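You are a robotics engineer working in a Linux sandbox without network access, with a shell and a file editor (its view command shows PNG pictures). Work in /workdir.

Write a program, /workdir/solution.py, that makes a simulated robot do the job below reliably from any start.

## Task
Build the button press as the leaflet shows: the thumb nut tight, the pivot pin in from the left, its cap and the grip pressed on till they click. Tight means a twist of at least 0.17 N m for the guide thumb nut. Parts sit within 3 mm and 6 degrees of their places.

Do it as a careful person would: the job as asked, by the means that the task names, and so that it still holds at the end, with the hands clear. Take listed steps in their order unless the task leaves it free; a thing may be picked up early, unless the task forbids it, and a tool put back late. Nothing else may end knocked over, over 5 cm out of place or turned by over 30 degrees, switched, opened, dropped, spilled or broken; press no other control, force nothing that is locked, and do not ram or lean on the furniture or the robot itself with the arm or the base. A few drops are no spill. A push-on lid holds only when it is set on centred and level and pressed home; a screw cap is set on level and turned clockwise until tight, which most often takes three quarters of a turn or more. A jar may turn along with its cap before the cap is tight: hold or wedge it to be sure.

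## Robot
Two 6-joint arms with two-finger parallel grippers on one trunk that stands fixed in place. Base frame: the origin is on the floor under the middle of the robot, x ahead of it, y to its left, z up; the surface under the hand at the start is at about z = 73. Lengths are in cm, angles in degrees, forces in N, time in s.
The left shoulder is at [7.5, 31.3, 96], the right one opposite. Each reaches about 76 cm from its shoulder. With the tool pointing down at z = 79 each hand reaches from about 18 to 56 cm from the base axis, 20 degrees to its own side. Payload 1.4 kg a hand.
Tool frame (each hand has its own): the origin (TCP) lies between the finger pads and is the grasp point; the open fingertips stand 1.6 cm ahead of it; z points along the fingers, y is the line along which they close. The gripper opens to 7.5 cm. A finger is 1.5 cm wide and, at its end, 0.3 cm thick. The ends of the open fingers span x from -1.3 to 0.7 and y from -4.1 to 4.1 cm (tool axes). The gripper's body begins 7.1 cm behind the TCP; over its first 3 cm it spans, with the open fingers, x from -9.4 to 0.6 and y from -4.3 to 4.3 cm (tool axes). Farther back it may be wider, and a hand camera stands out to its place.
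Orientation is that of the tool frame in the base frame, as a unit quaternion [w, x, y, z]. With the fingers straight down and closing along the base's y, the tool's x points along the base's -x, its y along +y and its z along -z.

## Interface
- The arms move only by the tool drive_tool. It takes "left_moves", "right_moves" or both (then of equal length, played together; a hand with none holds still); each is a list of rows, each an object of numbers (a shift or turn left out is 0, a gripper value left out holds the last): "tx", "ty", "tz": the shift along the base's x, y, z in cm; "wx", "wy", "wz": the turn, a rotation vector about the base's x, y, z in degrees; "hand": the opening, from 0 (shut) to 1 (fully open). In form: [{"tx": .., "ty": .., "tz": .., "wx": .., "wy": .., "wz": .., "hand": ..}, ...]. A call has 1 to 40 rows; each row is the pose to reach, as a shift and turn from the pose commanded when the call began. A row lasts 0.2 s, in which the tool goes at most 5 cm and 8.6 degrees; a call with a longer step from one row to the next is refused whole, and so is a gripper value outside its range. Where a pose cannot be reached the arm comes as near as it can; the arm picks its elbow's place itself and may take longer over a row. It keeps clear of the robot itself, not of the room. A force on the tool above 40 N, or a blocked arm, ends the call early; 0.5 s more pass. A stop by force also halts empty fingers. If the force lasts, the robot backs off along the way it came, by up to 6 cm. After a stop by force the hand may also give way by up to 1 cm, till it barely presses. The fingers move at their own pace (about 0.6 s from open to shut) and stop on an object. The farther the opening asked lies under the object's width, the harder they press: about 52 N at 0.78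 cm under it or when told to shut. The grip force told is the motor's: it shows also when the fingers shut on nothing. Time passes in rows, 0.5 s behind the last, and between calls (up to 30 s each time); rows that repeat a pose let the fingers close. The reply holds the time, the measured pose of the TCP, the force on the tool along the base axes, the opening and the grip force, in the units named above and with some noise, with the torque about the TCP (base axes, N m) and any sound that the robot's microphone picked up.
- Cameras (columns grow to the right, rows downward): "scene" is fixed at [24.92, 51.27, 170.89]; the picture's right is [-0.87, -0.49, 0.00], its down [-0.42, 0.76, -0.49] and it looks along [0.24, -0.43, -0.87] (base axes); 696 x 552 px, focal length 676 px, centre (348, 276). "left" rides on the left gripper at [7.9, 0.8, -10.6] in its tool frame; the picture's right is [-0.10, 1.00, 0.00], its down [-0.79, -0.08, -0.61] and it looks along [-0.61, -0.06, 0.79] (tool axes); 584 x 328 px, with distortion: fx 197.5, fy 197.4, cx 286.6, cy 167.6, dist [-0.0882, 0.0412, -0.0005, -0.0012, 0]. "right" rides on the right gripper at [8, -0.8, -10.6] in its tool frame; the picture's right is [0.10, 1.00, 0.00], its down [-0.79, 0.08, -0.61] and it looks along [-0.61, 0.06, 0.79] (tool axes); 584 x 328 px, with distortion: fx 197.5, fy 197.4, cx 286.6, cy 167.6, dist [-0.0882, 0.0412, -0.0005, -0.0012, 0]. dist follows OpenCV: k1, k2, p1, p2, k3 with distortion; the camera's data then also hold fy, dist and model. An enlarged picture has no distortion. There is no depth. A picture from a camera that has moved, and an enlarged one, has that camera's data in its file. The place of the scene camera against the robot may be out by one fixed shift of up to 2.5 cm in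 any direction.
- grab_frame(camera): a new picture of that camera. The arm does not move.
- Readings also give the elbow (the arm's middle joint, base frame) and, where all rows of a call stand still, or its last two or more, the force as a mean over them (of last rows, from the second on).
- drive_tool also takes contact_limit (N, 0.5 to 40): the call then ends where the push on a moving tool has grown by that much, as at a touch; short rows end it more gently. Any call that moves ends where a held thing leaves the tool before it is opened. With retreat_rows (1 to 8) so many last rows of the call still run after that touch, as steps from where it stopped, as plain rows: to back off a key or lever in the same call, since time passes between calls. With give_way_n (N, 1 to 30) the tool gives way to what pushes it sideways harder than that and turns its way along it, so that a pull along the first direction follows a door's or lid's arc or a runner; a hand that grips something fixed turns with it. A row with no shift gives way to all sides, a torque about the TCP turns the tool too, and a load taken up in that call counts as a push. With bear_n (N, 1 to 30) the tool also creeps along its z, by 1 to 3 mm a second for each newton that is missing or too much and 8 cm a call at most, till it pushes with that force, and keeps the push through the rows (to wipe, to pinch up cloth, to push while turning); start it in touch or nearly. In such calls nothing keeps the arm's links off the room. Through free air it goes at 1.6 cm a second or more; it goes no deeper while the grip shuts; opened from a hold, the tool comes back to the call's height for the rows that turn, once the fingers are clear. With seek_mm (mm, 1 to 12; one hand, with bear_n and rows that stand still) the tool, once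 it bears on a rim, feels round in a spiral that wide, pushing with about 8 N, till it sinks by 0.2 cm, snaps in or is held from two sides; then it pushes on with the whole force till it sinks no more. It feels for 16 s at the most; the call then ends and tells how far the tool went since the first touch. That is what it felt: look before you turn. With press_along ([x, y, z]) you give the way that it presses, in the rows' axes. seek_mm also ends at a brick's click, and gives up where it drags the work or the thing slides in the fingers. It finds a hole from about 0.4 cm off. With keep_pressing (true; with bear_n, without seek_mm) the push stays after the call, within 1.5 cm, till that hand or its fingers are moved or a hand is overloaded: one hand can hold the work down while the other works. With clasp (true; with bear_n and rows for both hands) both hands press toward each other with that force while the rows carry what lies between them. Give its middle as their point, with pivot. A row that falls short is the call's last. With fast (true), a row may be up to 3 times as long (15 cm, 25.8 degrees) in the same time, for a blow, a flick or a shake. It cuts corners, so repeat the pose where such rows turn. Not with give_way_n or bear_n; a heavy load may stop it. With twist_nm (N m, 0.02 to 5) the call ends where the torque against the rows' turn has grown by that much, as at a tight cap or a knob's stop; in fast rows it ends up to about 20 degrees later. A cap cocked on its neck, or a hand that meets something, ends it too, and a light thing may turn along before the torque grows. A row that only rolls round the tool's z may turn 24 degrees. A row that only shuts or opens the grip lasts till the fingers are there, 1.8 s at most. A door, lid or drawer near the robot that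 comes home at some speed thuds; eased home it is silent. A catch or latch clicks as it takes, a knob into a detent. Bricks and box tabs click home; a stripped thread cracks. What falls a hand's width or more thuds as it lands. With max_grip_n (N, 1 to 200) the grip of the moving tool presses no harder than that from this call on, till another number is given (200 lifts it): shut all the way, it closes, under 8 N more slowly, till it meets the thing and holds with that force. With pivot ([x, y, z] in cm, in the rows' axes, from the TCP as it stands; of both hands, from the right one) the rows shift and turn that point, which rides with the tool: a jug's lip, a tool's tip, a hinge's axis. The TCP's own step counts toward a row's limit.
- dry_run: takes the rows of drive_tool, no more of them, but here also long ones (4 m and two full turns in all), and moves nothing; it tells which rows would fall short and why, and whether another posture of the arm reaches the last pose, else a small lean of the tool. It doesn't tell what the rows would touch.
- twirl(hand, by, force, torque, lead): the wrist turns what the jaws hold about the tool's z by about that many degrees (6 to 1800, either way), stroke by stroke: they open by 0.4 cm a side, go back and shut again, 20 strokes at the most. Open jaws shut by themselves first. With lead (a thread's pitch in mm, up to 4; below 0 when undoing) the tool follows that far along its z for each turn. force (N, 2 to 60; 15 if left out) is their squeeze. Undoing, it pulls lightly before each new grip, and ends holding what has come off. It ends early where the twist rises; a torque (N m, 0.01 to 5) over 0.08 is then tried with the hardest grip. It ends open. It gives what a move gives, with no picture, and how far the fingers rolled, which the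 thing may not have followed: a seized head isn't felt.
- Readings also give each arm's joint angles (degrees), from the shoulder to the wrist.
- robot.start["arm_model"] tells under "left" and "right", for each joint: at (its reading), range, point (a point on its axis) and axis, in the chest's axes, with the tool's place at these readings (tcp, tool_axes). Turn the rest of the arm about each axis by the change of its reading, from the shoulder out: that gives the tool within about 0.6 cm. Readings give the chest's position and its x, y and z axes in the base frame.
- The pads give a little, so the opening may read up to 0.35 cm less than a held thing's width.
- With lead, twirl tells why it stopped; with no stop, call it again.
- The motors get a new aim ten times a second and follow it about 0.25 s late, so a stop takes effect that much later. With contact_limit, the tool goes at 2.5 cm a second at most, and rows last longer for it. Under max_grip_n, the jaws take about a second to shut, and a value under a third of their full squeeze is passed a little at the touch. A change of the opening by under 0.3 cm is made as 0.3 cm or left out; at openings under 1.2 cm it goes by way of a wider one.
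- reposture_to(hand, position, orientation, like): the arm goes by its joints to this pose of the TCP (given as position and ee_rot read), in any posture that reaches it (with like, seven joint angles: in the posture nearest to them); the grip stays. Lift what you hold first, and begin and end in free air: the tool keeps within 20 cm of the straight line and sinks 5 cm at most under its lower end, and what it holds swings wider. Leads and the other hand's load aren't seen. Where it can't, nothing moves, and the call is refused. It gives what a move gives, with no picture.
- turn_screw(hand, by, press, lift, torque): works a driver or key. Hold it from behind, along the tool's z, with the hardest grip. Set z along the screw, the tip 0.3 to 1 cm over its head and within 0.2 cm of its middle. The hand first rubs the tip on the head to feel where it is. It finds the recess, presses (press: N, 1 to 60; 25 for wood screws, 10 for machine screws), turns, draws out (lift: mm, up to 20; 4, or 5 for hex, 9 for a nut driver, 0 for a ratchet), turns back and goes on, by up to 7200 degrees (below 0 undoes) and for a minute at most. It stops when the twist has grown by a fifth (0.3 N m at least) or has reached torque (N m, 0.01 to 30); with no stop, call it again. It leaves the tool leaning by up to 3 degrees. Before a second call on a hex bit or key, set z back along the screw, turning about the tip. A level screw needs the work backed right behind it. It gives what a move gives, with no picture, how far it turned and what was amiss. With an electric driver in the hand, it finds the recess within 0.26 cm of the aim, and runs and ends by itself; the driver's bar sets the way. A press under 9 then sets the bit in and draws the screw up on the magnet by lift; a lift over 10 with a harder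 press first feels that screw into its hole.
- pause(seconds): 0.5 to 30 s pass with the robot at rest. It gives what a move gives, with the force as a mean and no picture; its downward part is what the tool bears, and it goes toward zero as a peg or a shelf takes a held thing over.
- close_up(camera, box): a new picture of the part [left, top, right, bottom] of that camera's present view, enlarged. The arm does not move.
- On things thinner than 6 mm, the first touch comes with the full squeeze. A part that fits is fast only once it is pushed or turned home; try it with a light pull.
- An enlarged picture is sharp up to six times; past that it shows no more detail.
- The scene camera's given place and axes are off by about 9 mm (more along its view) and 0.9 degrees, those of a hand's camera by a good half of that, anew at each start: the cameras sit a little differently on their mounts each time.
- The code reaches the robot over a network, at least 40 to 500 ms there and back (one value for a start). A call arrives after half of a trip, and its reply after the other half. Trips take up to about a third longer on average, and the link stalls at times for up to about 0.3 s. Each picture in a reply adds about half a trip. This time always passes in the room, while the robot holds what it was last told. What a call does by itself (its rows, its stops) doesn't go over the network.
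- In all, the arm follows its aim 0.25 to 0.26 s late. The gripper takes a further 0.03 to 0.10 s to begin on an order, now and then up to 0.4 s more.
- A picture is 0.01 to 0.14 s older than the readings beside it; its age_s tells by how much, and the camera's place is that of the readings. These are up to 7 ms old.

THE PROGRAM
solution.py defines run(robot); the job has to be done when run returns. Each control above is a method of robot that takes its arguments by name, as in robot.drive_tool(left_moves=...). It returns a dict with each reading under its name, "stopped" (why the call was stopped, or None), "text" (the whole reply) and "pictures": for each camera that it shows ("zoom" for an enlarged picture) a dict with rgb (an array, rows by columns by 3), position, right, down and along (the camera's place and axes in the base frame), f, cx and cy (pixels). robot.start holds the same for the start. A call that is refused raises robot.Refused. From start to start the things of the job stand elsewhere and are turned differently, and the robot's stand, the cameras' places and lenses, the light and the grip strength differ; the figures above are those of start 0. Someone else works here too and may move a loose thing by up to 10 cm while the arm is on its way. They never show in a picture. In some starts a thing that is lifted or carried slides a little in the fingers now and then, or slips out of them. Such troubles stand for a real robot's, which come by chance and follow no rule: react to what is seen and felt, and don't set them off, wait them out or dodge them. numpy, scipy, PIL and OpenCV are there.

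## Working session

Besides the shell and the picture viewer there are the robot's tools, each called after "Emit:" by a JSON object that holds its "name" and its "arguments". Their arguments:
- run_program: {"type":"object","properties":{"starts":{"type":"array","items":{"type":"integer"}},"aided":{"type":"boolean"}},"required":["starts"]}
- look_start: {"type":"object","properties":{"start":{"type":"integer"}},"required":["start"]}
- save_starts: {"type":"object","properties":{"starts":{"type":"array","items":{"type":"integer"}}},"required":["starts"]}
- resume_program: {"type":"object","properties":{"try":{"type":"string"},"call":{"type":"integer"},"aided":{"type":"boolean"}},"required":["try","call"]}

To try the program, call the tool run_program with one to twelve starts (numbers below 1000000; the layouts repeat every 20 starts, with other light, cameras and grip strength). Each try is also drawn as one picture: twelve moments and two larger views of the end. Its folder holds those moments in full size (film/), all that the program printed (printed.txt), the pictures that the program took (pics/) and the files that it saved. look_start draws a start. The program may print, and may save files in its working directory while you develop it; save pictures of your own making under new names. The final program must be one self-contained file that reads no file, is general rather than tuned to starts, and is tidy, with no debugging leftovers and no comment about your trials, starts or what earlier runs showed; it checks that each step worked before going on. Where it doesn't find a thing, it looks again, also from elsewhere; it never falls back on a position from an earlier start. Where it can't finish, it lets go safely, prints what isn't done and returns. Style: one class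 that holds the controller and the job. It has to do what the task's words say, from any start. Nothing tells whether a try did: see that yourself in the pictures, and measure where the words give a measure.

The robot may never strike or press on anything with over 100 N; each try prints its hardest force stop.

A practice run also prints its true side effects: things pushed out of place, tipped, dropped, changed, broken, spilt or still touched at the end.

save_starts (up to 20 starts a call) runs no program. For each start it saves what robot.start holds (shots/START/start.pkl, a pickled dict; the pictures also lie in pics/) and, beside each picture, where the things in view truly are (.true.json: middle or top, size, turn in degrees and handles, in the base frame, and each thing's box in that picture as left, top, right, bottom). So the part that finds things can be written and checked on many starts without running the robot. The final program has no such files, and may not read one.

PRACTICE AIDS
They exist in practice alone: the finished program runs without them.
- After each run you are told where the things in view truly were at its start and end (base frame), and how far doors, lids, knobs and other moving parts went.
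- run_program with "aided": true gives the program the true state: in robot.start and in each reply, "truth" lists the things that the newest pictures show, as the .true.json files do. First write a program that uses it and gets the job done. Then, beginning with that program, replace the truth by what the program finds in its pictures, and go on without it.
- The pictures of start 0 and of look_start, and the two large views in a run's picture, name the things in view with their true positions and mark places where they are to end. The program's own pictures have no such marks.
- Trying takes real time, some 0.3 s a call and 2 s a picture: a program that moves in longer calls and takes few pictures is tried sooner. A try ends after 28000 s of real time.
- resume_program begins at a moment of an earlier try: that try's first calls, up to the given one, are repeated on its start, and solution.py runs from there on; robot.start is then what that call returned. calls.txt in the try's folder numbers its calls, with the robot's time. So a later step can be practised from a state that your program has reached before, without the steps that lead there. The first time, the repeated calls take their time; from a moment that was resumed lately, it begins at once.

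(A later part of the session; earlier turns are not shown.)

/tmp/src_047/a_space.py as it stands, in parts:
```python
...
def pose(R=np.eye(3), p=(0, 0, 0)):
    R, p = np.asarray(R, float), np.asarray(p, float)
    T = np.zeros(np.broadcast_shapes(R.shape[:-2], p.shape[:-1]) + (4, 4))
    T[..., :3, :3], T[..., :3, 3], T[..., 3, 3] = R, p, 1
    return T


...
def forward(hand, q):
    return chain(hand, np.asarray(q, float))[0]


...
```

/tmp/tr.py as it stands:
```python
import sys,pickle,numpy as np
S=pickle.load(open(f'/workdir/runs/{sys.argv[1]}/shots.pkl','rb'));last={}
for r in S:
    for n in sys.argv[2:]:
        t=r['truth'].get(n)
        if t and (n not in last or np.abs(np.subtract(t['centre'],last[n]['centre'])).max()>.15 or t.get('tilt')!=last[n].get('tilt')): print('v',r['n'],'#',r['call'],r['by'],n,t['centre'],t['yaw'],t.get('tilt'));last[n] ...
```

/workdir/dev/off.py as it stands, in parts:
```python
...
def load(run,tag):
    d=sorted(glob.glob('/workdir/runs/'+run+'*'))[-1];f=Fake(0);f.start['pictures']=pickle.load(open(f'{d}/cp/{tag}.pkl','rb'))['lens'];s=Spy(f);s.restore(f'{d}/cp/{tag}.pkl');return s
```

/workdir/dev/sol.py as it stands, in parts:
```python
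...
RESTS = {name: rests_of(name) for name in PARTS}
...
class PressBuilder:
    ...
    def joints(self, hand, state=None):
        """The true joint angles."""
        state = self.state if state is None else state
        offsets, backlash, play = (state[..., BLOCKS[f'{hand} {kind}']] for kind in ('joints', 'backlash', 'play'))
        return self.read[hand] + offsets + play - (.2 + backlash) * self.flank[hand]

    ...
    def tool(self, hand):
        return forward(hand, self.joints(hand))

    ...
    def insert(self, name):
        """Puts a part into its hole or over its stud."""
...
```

```bash
cd /workdir/dev; export OMP_NUM_THREADS=1 OPENBLAS_NUM_THREADS=1; cat > /tmp/r87.py <<'E'
import sys
sys.path.insert(0,'/workdir/dev')
from off import *
s=load('047_start87','fail_travel_328')
print(s.tool('right')[:3,3],s.joints('right'),s.args, s.front)
q0=np.array([-15,65,59,64,-17,61.]);g=s.args[1]
print(forward('right',np.linspace(q0,g,8))[:,:3,3])
print({k:v[:3,3] for k,v in s.loose.items()})
print([ (b.pose[:3,3],b.half) for b in s.fixtures][:30])
E
python /tmp/r87.py; cat ../src/a_space.py | sed -n 100,252p
```

```text
[ 42.76 -37.8   91.38] [-15.57  33.42  76.48  70.87   0.44 -30.42] ['right', array([  5.45,  34.82,  98.38,  47.43,  19.38, -89.12])] 32.323467330685965
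[[ 46.67 -49.74  76.77]
 [ 46.1  -44.86  77.13]
 [ 45.59 -39.7   77.61]
 [ 45.18 -34.44  78.32]
 [ 44.85 -29.31  79.34]
 [ 44.55 -24.53  80.63]
 [ 44.18 -20.29  82.12]
 [ 43.64 -16.7   83.65]]
{'block': array([46.28,  7.39, 72.71]), 'pin': array([46.34,  7.36, 73.51]), 'grip': array([ 58.67, -46.65,  73.87]), 'ram': array([55.97, 25.09, 72.71]), 'bush': array([41.63, 24.74, 72.72]), 'nut': array([ 55.65, -32.12,  72.72]), 'lever': array([ 45.85, -36.68,  72.71]), 'cap': array([ 47.95, -58.49,  72.72]), 'spring': array([ 38.89, -34.23,  72.71])}
[(array([103.5, -81.5,  86.5]), array([26.5,  4. , 13.5])), (array([103.5, -75.5,  86.5]), array([26.5,  4. , 13.5])), (array([103.5, -69.5,  86.5]), array([26.5,  4. , 13.5])), (array([103.5, -63.5,  86.5]), array([26.5,  4. , 13.5])), (array([103.5, -57.5,  86.5]), array([26.5,  4. , 13.5])), (array([110. ,  -9.5,  86.5]), array([20. ,  4. , 13.5])), (array([105. ,  -3.5,  86.5]), array([25. ,  4. , 13.5])), (array([105. ,   2.5,  86.5]), array([25. ,  4. , 13.5])), (array([105. ,   8.5,  86.5]), array([25. ,  4. , 13.5])), (array([104.5,  14.5,  86.5]), array([25.5,  4. , 13.5])), (array([104.5,  20.5,  86.5]), array([25.5,  4. , 13.5])), (array([103.5,  26.5,  86.5]), array([26.5,  4. , 13.5])), (array([103.5,  32.5,  86.5]), array([26.5,  4. , 13.5])), (array([103.5,  38.5,  86.5]), array([26.5,  4. , 13.5]))]
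def wrap(degrees):
    return (degrees + 180) % 360 - 180


# ---------------------------------------------------------------- the arms

SIDE = {'left': 1, 'right': -1}
OTHER = {'left': 'right', 'right': 'left'}
LOWEST = np.array([-147., -87, 3, -87, -87, -117])
HIGHEST = np.array([147., 117, 174, 87, 87, 117])
STIFFNESS = np.array([80., 80, 80, 10, 10, 10])
UPPER_ARM, FOREARM, FOREARM_OFFSET, ELBOW_BEND, WRIST_LINK = 26.4, 25.224, 6., 13.761, 7.4
WRIST_TO_TOOL = np.array([4.4, 0, 16.63])
FINGERS_DOWN = np.diag([-1., 1, -1])
FULL_GAP = 7.5
SWEEP = np.array([1, 1, 1, .6, .5, .3])  # how far each joint swings the hand


def arm_base(hand):
    return np.array([6, 30 * SIDE[hand], 96.])


def chain(hand, q):
    """Tool pose, shoulder, elbow, end of the forearm and wrist for joint angles."""
    a = np.radians(q)
    out = np.stack([np.cos(a[..., 0]), np.sin(a[..., 0]), 0 * a[..., 0]], -1)

    def link(pitch):
        return np.sin(pitch)[..., None] * out + np.cos(pitch)[..., None] * Z

    pitch = a[..., 1:4].sum(-1)
    shoulder = arm_base(hand) + 2 * out
    elbow = shoulder + UPPER_ARM * link(a[..., 1])
    cuff = elbow + FOREARM * link(a[..., 1] + a[..., 2] - np.radians(ELBOW_BEND))
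    wrist = cuff + WRIST_LINK * link(pitch)
    R = turn(2, q[..., 0]) @ turn(1, np.degrees(pitch) - 180) @ turn(0, q[..., 4]) @ turn(2, q[..., 5]) @ FINGERS_DOWN
    return pose(R, wrist + R @ WRIST_TO_TOOL), shoulder, elbow, cuff, wrist


def forward(hand, q):
    return chain(hand, np.asarray(q, float))[0]


def joints_for(hand, T):
    """Joint angles for tool poses, and the degrees left to the nearest limit (below 0: out of reach)."""
    R = T[..., :3, :3]
    wrist = T[..., :3, 3] - R @ WRIST_TO_TOOL - arm_base(hand)
    swing = heading(wrist)
    M = turn(2, -swing) @ R @ FINGERS_DOWN
    pitch = np.arctan2(M[..., 0, 2], M[..., 2, 2])
    out = np.hypot(wrist[..., 0], wrist[..., 1]) - 2 + WRIST_LINK * np.sin(pitch)
    up = wrist[..., 2] + WRIST_LINK * np.cos(pitch)
    cos = (out ** 2 + up ** 2 - UPPER_ARM ** 2 - FOREARM ** 2) / (2 * UPPER_ARM * FOREARM)
    bend = np.arccos(np.clip(cos, -1, 1))
    lift = np.degrees(np.arctan2(out, up) - np.arctan2(FOREARM * np.sin(bend), UPPER_ARM + FOREARM * np.cos(bend)))
    elbow = np.degrees(bend) + ELBOW_BEND
    q = np.stack([swing, lift, elbow, np.degrees(pitch) + 180 - lift - elbow,
                  -np.degrees(np.arcsin(np.clip(M[..., 1, 2], -1, 1))),
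                  np.degrees(np.arctan2(M[..., 1, 0], M[..., 1, 1]))], -1)
    spare = np.minimum(q - LOWEST, HIGHEST - q).min(-1)
    return q, np.minimum(spare, np.where(cos > 1, -10 - 100 * (cos - 1), (np.degrees(bend) - 18) / 2))


def jacobian(hand, q, point):
    """Motion of a point of the tool (cm, then degrees) for one degree of each joint."""
    T, shoulder, elbow, cuff, wrist = chain(hand, q)
    R = turn(2, q[0])
    axes = np.array([Z, R[:, 1], R[:, 1], R[:, 1], R @ turn(1, q[1:4].sum() - 180)[:, 0], -T[:3, 2]])
    arms = apply(T, point) - np.array([arm_base(hand), shoulder, elbow, cuff, wrist, wrist])
    return np.r_[np.radians(np.cross(axes, arms)).T, axes.T]


def give(hand, q, point, force, torque=(0, 0, 0)):
    """Degrees by which the joints' aims must lead so that a point of the tool pushes with that force."""
    J = jacobian(hand, q, point)
    return np.degrees((np.degrees(J[:3]).T @ force / 100 + J[3:].T @ torque) / STIFFNESS)


def tool_axes(yaw, tilt, roll=0):
    """Fingers down, tilted forward toward the heading yaw, and rolled about themselves."""
    return turn(2, yaw) @ turn(1, -np.asarray(tilt, float)) @ turn(2, roll) @ FINGERS_DOWN


FINGER = np.array([  # z, lowest x, thickness
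    (1.6, -.6, .35), (1.1, -1.05, .42), (.5, -1.6, .52), (-.4, -2.45, .68), (-1.4, -3.4, .85),
    (-2.6, -4.65, 1.45), (-3.9, -6, 2.1), (-5.2, -7.35, 2.7), (-6.5, -8.7, 3.3)])
FINGER_EDGE = .65


def hand_balls(hand, gap):
    """Balls that cover a hand: middle in tool axes, radius, and the spare room that counts as ample."""
    rows = [(x, side * (gap / 2 + y), z, .05 + .06 * (1.6 - z), .1 + .15 * (1.6 - z))
            for z, low, thick in FINGER for x in np.linspace(low, FINGER_EDGE, 2 + int(-low / 1.6))
            for y in (0, thick) for side in (-1, 1)]
    rows += [(x, y, z, .5, 1.2) for x in np.linspace(-9.4, .6, 5) for y in np.linspace(-4.3, 4.3, 5) for z in (-7.1, -10.1)]
    rows += [(-4.4, 0, z, 4, 1.5) for z in (-12, -15, -18)]
    rows += [(x, .09 * x * SIDE[hand], -12.4, 1, 1) for x in np.linspace(0, 7, 6)]
    return np.array(rows + [(8.7, .8 * SIDE[hand], -11.7, 2.1, 1)])


def arm_balls(hand, q):
    """Middles of the balls that cover the arm's links, from the shoulder out; each has the radius LINK_RADIUS."""
    _, shoulder, elbow, cuff, wrist = chain(hand, q)
    crook = elbow - FOREARM_OFFSET * (turn(2, q[..., 0]) @ turn(1, q[..., 1:3].sum(-1)))[..., 0]
    outward = (turn(2, q[..., 0]) @ turn(1, q[..., 1:4].sum(-1) - 180))[..., 0]
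    return np.stack([shoulder + (elbow - shoulder) * f for f in np.linspace(0, 1, 6)]
                    + [crook + (cuff - crook) * f for f in np.linspace(0, 1, 6)] + [wrist, wrist + 4.5 * outward], -2)


LINK_RADIUS = 4.8

# ---------------------------------------------------------------- obstacles

Box = namedtuple('Box', 'pose half round')


def box_of(x, y, z, rounding=0.):
    low, high = np.array([x, y, z], float).T
    return Box(shift((low + high) / 2), (high - low) / 2, rounding)


def post(radius, z, x=0., y=0.):
    return box_of((x - radius, x + radius), (y - radius, y + radius), z, radius)


def bar(a, b, radius):
    return Box(along(b - a, (a + b) / 2), np.array([radius, radius, np.linalg.norm(b - a) / 2 + radius]), radius)


TRUNK = [box_of((-30, 16), (-44, 44), (50, 90.5)), post(3.5, (90, 170), -5), box_of((-18, 10), (-12, 12), (137, 170))]


def boxes_at(T, boxes):
    return [b._replace(pose=T @ b.pose) for b in boxes]


def distance(points, boxes, far=9.):
    """Signed distance of points to the nearest box, up to far."""
    flat = points.reshape(-1, 3).astype(np.float32)
    best = np.full(len(flat), far, np.float32)
    columns = np.ascontiguousarray(flat.T)
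    for b in boxes:
        middle, reach = b.pose[:3, 3], np.abs(b.pose[:3, :3]) @ b.half + far
        near = np.flatnonzero((np.abs(columns - np.float32(middle)[:, None]) < reach[:, None]).all(0))
        if len(near):
            local = np.float32(b.pose[:3, :3].T) @ (columns[:, near] - np.float32(middle)[:, None])
            x, y, z = np.abs(local) - np.float32(b.half - [b.round, b.round, 0])[:, None]
            side = np.hypot(np.maximum(x, 0), np.maximum(y, 0)) + np.minimum(np.maximum(x, y), 0) - np.float32(b.round)
            d = np.hypot(np.maximum(side, 0), np.maximum(z, 0)) + np.minimum(np.maximum(side, z), 0)
            best[near] = np.minimum(best[near], d)
    return best.reshape(points.shape[:-1])
```

```bash
cd /workdir; for d in runs/04[2-7]_*; do grep -h "plan ram\|take [a-z]* ram\|forget \['ram\|TROUBLE ram" $d/log.txt | sed 's/real=[0-9]* cpu=[0-9]*//' | awk -v d=${d:5} '/plan ram/{s=s" | "$6" "$7 ($0~/None/?"":" PLACE" substr($0,index($0,"array([-0")))} /forget/{s=s" FORGOT"} /TROUBLE/{s=s" TROUBLE"} END{if(s~/PLACE|TROUBLE/)print d,s}'; done | cut -c1-220; cd dev; python -c "
from sol import *
np.set_printoptions(precision=2,suppress=True)
for k,v in RESTS.items(): print(k,[r[2,:3].round(2).tolist() for r in v])"; cat ../src/g_haul.py | sed -n 1,148p
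```

```text
047_start103  | left 50 TROUBLE FORGOT | left 80 PLACEarray([-0.,  0.,  1.])) | left 50 FORGOT TROUBLE | left 50 TROUBLE TROUBLE
047_start110  | right 50 TROUBLE | right 35
047_start89  | right 40 TROUBLE TROUBLE | right 25
die [[0.0, 0.0, 1.0], [0.0, 1.0, 0.0], [0.0, 0.0, -1.0]]
guide [[0.0, 0.0, 1.0], [0.0, 1.0, 0.0], [0.0, -1.0, -0.0], [-0.26, 0.0, -0.97], [1.0, 0.0, -0.0]]
nut [[0.0, 0.0, 1.0], [0.0, 0.77, 0.64], [0.0, 1.0, 0.0], [0.0, 0.0, -1.0]]
bush [[0.0, 0.0, 1.0], [0.0, 0.99, 0.14], [0.0, 0.0, -1.0]]
spring [[0.0, 0.0, 1.0], [0.0, 1.0, 0.0]]
ram [[0.0, 0.0, 1.0], [0.0, 1.0, 0.07], [0.0, 0.0, -1.0]]
lever [[0.0, 0.0, 1.0], [-1.0, 0.0, 0.0]]
pin [[0.0, 0.99, 0.12], [0.0, 0.0, -1.0]]
cap [[0.0, 0.0, 1.0], [0.0, 1.0, 0.0], [0.0, 0.0, -1.0]]
grip [[0.0, 1.0, 0.09], [0.0, 0.0, -1.0], [0.0, 0.0, 1.0]]
block [[0.0, 0.0, 1.0], [0.0, 1.0, 0.0], [0.0, 0.0, -1.0], [0.0, -1.0, -0.0], [-0.0, 0.0, -1.0]]

    # ------------------------------------------------------------ hauling the frame to where both hands can work on it

    def in_the_way(self, frames, name):
        """How near a loose part comes to the base of the frame at each of its poses."""
        corners = corners_of(boxes_at(self.loose[name], PARTS[name].boxes))
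        corners[:, 2] = self.level() + 2
        return distance(apply(inverse(frames), np.unique(corners.round(1), axis=0)), [box_of(*WOOD[:2], (-9, 20))]).min(-1)

    def haul_way(self):
        """Stances on the frame's way home: clear of what must stay, and past as few loose parts as may be."""
        start = stance_of(self.frame())
        staying = [*self.fixtures, *boxes_at(self.loose['block'], PARTS['block'].boxes), box_of((0, TABLE_FRONT), (-99, 99), (0, 99))]
        parts = [name for name in self.loose if name != 'block']

        def costs(ways):
            stances = np.concatenate([np.linspace(ways[:, i], ways[:, i + 1], 8, axis=1) for i in range(3)], 1)
            frames = frame_at(stances, self.level())
            tight = np.maximum(3 - distance(apply(frames, BASE_RIM), staying, 3.).min(-1), 0)
            swept = sum(np.clip(4 - self.in_the_way(frames, name).min(1), 0, 1.5) for name in parts)
            far = np.maximum(np.hypot(stances[..., 0] - 6, 30 - np.abs(stances[..., 1])) - 52, 0).mean(1)
            off = np.c_[ways[:, -1, :2] - HOME[:2], wrap(ways[:, -1, 2] - HOME[2])] / HOME_SPREAD
            length = np.linalg.norm(np.diff(ways, axis=1) * STANCE_CM, axis=2).sum(1)
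            return (tight ** 3).mean(1) * 3 + tight.max(1) + swept + far / 3 + 2 * (off ** 4).sum(1) + (off ** 2).sum(1) + length / 8

        swing, found = wrap(HOME[2] - start[2]), []
        for degrees in [swing, swing, swing - 360 * np.sign(swing) * (abs(swing) > 140)]:
            way = np.linspace(start, [*HOME[:2], start[2] + degrees], 4)
            for width in (8, 6, 5, 4, 3, 2, 2, 1, 1):
                ways = way + self.random.normal(size=(150, 4, 3)) * width / STANCE_CM * [[0], [1], [1], [.4]] * self.random.random((150, 4, 1))
                ways[0] = way
                cost = costs(ways)
                way = ways[cost.argmin()]
            found.append((cost.min(), way))
        way = min(found, key=lambda entry: entry[0])[1]
        marks = np.r_[0, np.cumsum(np.linalg.norm(np.diff(way, axis=0) * STANCE_CM, axis=1) + 1e-9)]
        return np.array([np.interp(np.linspace(0, marks[-1], 2 + int(marks[-1])), marks, column) for column in way.T]).T

    def haul_loads(self, hand, frames, grasp):
        """For each step from one pose of the frame to the next: the easiest wrench on it, and its share of what the hand bears."""
        feet = apply(frames, FEET)
        wrenches, efforts = [], []
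        for before, T, at, to in zip(frames, frames @ grasp, feet, feet[1:]):
            q = joints_for(hand, T)[0]
            forces = np.r_[[-Z], Z - FRICTION * unit(to - at)]
            arms = np.r_[[apply(before, FRAME_MIDDLE + .8 * Y)], at] - T[:3, 3]
            choices = -FOOT_LOADS @ np.c_[forces, np.cross(arms, forces) / 100]
            J = jacobian(hand, q, (0, 0, 0))
            leads = np.degrees(choices @ np.r_[np.degrees(J[:3]) / 100, J[3:]] / STIFFNESS)
            shares = np.c_[leads / MOST_LEAD, choices[:, 3:] @ T[:3, :3] / GRASP_BEARS]
            effort = (shares ** 6).sum(1) ** (1 / 6) + (self.spare_angle(hand, q + leads) < 0)
            wrenches.append(choices[effort.argmin()])
            efforts.append(effort.min())
        return np.array(wrenches), np.array(efforts)

    def haul_grasp(self, way):
        """The hand and the grasp on the frame that take it farthest along a way with ease, and how many stances that is."""
        frames, plans = frame_at(way[:41], self.level()), []
        for hand in SIDE:
            q, spare = self.reach(hand, frames[:, None] @ HAUL_GRASPS)
            q_back, spare_back = self.reach(hand, frames[0] @ HAUL_GRASPS @ shift(0, 0, -4))
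            able = np.logical_and.accumulate((spare > 3) & (np.abs(q[..., 4]) < 65) & (spare_back > 2))
            others = self.obstacles(hand, ['arm', 'frame'])
            for i in np.flatnonzero(able[1]):
                if self.room(hand, np.array([q[0, i], q_back[i]]), 7., boxes_at(frames[0], FRAME_BOXES))[0].min() > .3:
                    count = np.logical_and.accumulate(able[:, i] & (self.room(hand, q[:, i], 7., others)[1] > 1)).sum()
                    if count > 1:
                        efforts = np.repeat(self.haul_loads(hand, frames[:count:2] if count > 2 else frames[:2], HAUL_GRASPS[i])[1], 2)
                        steps = np.arange(1, count)
                        worst = np.maximum.accumulate(np.resize(np.r_[efforts, efforts[-1]], count - 1))
                        cost = worst + 1.5 * np.maximum(worst - .85, 0) + 2.5 * (1 / steps - 1 / len(way)) + self.random.random() / 20
                        plans.append((cost.min(), hand, HAUL_GRASPS[i], steps[cost.argmin()] + 1))
        if not plans:
            raise Trouble('no hand reaches the frame')
        return min(plans, key=lambda plan: plan[0])[1:]

    def haul(self, way):
        """Takes the frame by its top, bears part of its weight and slides it some way."""
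        hand, grasp, count = self.haul_grasp(way)
        before = self.frame()
        q = self.reach(hand, before @ grasp @ shift(0, 0, -4))[0]
        self.clear_of(hand, q)
        self.travel(hand, q, 7.)
        if not self.look_at_frame(hand, apply(before, (0, 3, 17)), 11, 1.) or np.abs(between(before, self.frame())).max() > 2.5:
            return
        self.slide(hand, self.frame() @ grasp, 1.)
        self.settle(hand, self.frame() @ grasp, within=.2)
        self.set_gap(hand, 0, max_grip_n=200)
        if abs(self.gap[hand] - 3.75) < .5:
            self.drag(hand, way[:count] + np.outer(.7 ** np.arange(count), stance_gap(way[0], stance_of(self.frame()))))
        self.follow(hand, self.joints(hand)[None], free=False)
        self.set_gap(hand, FULL_GAP)
        self.slide(hand, self.tool(hand) @ shift(0, 0, -3), 1., free=False)

    def drag(self, hand, way):
        """Slides the held frame through stances, aiming farther ahead where it lags."""
        grasp, level = inverse(self.frame()) @ self.tool(hand), self.level()
        wrenches = self.haul_loads(hand, frame_at(way, level), grasp)[0]
        rows = [(0, wrenches[0] * share) for share in (.3, .6, .85)] + list(enumerate(wrenches, 1))
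        rows += rows[-1:] * 5
        ahead, here = np.zeros(3), way[0]
        for first in range(0, len(rows), 7):
            steps, loads = map(np.array, zip(*rows[first:first + 7]))
            done = self.push(hand, frame_at(way[steps] + ahead, level) @ grasp, (0, 0, 0), loads[:, :3], loads[:, 3:])
            T = self.tool(hand)
            R = turn(2, heading(T[:3, 1]) - heading(grasp[:3, 1]))
            here = stance_of(pose(R, T[:3, 3] - R @ grasp[:3, 3]))
            behind = stance_gap(here, way[steps[-1]])
            if not done or np.linalg.norm(behind * STANCE_CM) > 4.5 or self.gap[hand] < 3:
                break
            ahead += .6 * behind
        if done:
            self.push(hand, self.tool(hand), (0, 0, 0), np.outer([.6, .3, 0], loads[-1, :3]), np.outer([.6, .3, 0], loads[-1, 3:]))
        self.unsettle_frame(1.5, 5, frame_at(here, level))

    def clear_away(self, name, keep_off):
        """Sets a loose part down at a free place where it is easy to take."""
        _, hand, grasp, skew, place = self.plan(name, 0, keep_off)
        if self.take(hand, name, grasp, skew):
            self.set_down(hand, place, keep_off)

    def bring_home(self):
        """Brings the frame to where both hands can work on it, and first clears its way."""
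        way = None
        for _ in range(25):
            here = stance_of(self.frame())
            if (np.abs(stance_gap(here, HOME)) < .8 * HOME_SPREAD).all():
                return
            if way is None or np.linalg.norm(stance_gap(here, way) * STANCE_CM, axis=1).min() > 3.5:
                way = self.haul_way()
            way = way[np.linalg.norm(stance_gap(here, way) * STANCE_CM, axis=1).argmin():]
            if len(way) < 3:
                return
            frames = frame_at(way, self.level())
            hindering = [name for name in self.loose if name != 'block' and self.hinders(frames, name)]
            try:
                if hindering:
                    self.clear_away(hindering[0], [box for T in frames[::-2] for box in boxes_at(T, FRAME_BOXES[:1])])
                else:
                    self.haul(way)
            except Trouble as trouble:
                self.recover(trouble)
            self.survey()
        raise Trouble('the frame could not be brought within reach')

    def hinders(self, frames, name):
        near = self.in_the_way(frames, name)
        return near.min() < min(2.5, near[0] - .3) or near[-1] < 2.5
```

```bash
cd /workdir; for r in 110 89; do grep -v "twist\|drag\|frame ok" runs/047_start$r/log.txt | sed 's/ lag .*//; s/real=[0-9]* cpu=[0-9]*//' | cut -c1-130 | awk '/take [a-z]* ram True/{f=1} f{print} /TROUBLE ram/{exit}' | head -48; python /tmp/tr.py 047_start$r 'press ram' 'return spring' | awk '/press ram/ && /look_at/{f=1} f' | head -8; done
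```

```text
[#990 t=1452 ] take right ram True gap 2.48 [65. 58. 62. 13.  4.  3.]
   v413 right held True 0.72 [ 0.06 -0.12 -0.04] [-0.73 -0.35 -0.  ]
   v414 right focus spring True 0.52 [-0.05  0.03  0.03  0.01  0.01 -0.  ]
   v416 left held True 0.46 [-0.01  0.04  0.01] [ 0.73  0.29 -0.  ]
   v417 left focus spring False 0.59 [-0.06  0.06  0.03  0.01  0.01 -0.  ]
   settle in 4
   v419 right held True 0.71 [0.   0.02 0.03] [-0.01 -0.03 -0.02]
   v420 right focus spring True 0.48 [-0.06  0.05  0.04 -0.    0.   -0.  ]
   v422 left held True 0.52 [-0.03  0.06 -0.66] [0.36 0.22 0.01]
   v423 left focus spring False 0.56 [-0.06  0.05  0.04 -0.    0.   -0.  ]
   settle in 4
   v425 right held True 0.75 [-0.    0.06  0.6 ] [-1.21 -0.61 -0.03]
   v426 right focus spring True 0.52 [-0.04  0.02  0.04  0.    0.02 -0.  ]
   v428 left held True 0.47 [ 0.05 -0.1   0.08] [ 0.9   0.37 -0.08]
   v429 left focus spring False 0.56 [-0.04  0.02  0.04  0.    0.02 -0.  ]
   settle in 4
   v431 right held True 0.70 [ 0.   -0.    0.02] [-0.1  -0.03 -0.04]
   v432 right focus spring True 0.55 [-0.04 -0.    0.05  0.    0.02 -0.  ]
   v434 left held True 0.48 [-0.03  0.03 -0.64] [ 0.48  0.3  -0.01]
   v435 left focus spring False 0.58 [-0.04 -0.01  0.05  0.    0.02 -0.  ]
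   v437 right held True 0.75 [-0.    0.02  0.59] [-1.26 -0.66 -0.03]
   v438 right focus spring True 0.55 [-0.04 -0.02  0.05  0.    0.02 -0.  ]
   v440 left held True 0.44 [ 0.03 -0.05  0.04] [ 0.86  0.36 -0.14]
   v441 left focus spring False 0.55 [-0.04 -0.02  0.05  0.    0.02 -0.  ]
   settle in 4
   #1044 put_ram [ 0.24 -0.    9.52] -> [ 0.03  0.06  7.8   0.1  -0.14  0.16]
   v443 right held True 0.66 [-0.07  0.14  0.02] [1.14 0.62 0.28]
   v444 right focus spring True 0.51 [ 0.01 -0.13  0.02  0.01  0.03  0.  ]
   v446 left held True 0.46 [ 0.07 -0.16  0.02] [-0.59 -0.28  0.05]
   v447 left focus spring True 0.62 [-0.1  -0.02 -0.26  0.08 -0.02  0.  ]
   v449 right held True 0.72 [ 0.06  0.01 -0.05] [-0.32 -0.15  0.14]
   v451 left held True 0.43 [ 0.   -0.02  0.01] [ 0.07 -0.02 -0.04]
   v453 right held True 0.68 [ 0.01 -0.04 -0.07] [-0.24 -0.17 -0.23]
   v455 left held True 0.50 [-0.05  0.02  1.06] [0.41 0.35 0.01]
   v457 right held True 0.68 [-0.01  0.02  0.08] [ 0.15 -0.05  0.04]
   v459 left held True 0.51 [-0.01 -0.07  0.93] [ 0.1   0.27 -0.01]
   settle in 3
   v461 right held True 0.63 [ 0.04  0.02 -0.03] [0.09 0.14 0.14]
   v463 left held True 0.32 [-0.01  0.02 -0.  ] [-0.01 -0.01  0.03]
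   #1077 put_ram [0.07 0.01 7.18] -> [ 0.04 -0.08  5.12 -0.39 -0.23 -0.3 ]
   #1078 lower [ 0.04 -0.08  5.12] -> [ 0.02 -0.15  3.81 -0.57  0.16  0.02]
   #1079 lower [ 0.02 -0.15  3.81] -> [-0.01 -0.14  2.51 -0.39 -0.03  0.01]
   #1080 lower [-0.01 -0.14  2.51] -> [ 0.09  0.17  1.83  0.52 -0.08  0.07]
   #1081 lower [0.09 0.17 1.83] -> [ 0.15  0.23  1.8   0.58 -0.56 -0.18]
   #1082 rock [0.15 0.23 1.8 ] -> [ 0.04  0.21  1.87  0.51 -0.29 -0.06]
   #1083 lower [0.04 0.21 1.87] -> [ 0.14  0.29  1.79  0.96 -0.25  0.04]
   #1084 rock [0.14 0.29 1.79] -> [ 0.09  0.23  1.88  0.41 -0.12 -0.16]
   #1085 lower [0.09 0.23 1.88] -> [ 0.13  0.31  1.8   0.64 -0.53  0.24]
v 412 # 993 look_at_frame press ram [42.9, -7.2, 98.8] -164.0 1
v 418 # 1004 look_at_frame press ram [43.4, -6.4, 99.2] -163.0 0
v 424 # 1015 look_at_frame press ram [43.4, -6.6, 99.9] -164.0 1
v 430 # 1026 look_at_frame press ram [43.1, -6.5, 99.0] -163.0 1
v 436 # 1033 look_at_frame press ram [43.4, -6.5, 99.9] -163.0 1
v 442 # 1045 look_at_frame press ram [43.3, -6.6, 97.5] -163.0 1
v 452 # 1058 look_at_frame press ram [43.4, -6.7, 97.0] -163.0 0
v 456 # 1063 look_at_frame press ram [43.4, -6.6, 96.0] -163.0 0
[#644 t=1269 ] take right ram True gap 2.5 [64. 57. 58. 28. -1. -4.]
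   v283 right held True 0.66 [ 0.26 -0.73  0.  ] [-3.83 -1.32  0.02]
   v284 right focus spring True 0.53 [-0.14  0.1   0.02 -0.    0.01 -0.  ]
   v286 left held True 0.48 [ 0.05 -0.11  0.06] [-0.47 -0.24  0.03]
   v287 left focus spring True 0.67 [-0.14  0.09 -0.05  0.06  0.04  0.  ]
   ! #656 drive_tool None ['heard: thud']
   settle in 4
   v289 right held True 0.69 [ 0.   -0.01 -0.  ] [-0.15 -0.04 -0.  ]
   v290 right focus spring False 0.12 [-0.14  0.08 -0.05  0.07  0.04  0.  ]
   v292 left held True 0.65 [ 0.02 -0.05  0.02] [-0.14 -0.08  0.01]
   v293 left focus spring False 0.24 [-0.14  0.08 -0.05  0.07  0.03  0.  ]
   v295 right held True 0.63 [-0. -0.  0.] [-0.04 -0.01 -0.  ]
   v296 right focus spring False 0.13 [-0.14  0.08 -0.05  0.07  0.03  0.  ]
   v298 left held True 0.69 [-0.    0.   -0.02] [-0.14 -0.16  0.01]
   v299 left focus spring False 0.24 [-0.14  0.08 -0.05  0.07  0.03  0.  ]
   v301 right held True 0.65 [-0. -0.  0.] [-0.04  0.02 -0.01]
   v302 right focus spring False 0.13 [-0.14  0.08 -0.05  0.07  0.03  0.  ]
   v304 left held True 0.44 [-0.   -0.01 -0.02] [-0.21 -0.03 -0.  ]
   v305 left focus spring False 0.26 [-0.14  0.08 -0.05  0.07  0.03  0.  ]
[#678 t=1308 ] TROUBLE ram the ram or its place is not seen
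v 282 # 648 look_at_frame press ram [42.2, -10.4, 98.7] -73.0 8
v 288 # 659 look_at_frame press ram [43.1, -10.2, 98.9] -73.0 2
v 288 # 659 look_at_frame return spring [52.2, 36.1, 74.1] 13.0 90
v 289 # 660 see_held return spring [53.5, 36.4, 74.1] -167.0 90
v 306 # 681 see_held press ram [41.1, -27.9, 79.0] -98.0 1
v 307 # 688 check_frame press ram [41.6, -27.6, 78.0] -98.0 0
v 424 # 821 see_held return spring [53.1, 36.2, 75.2] -168.0 90
v 425 # 825 check_frame return spring [53.3, 42.1, 74.1] 47.0 90
```

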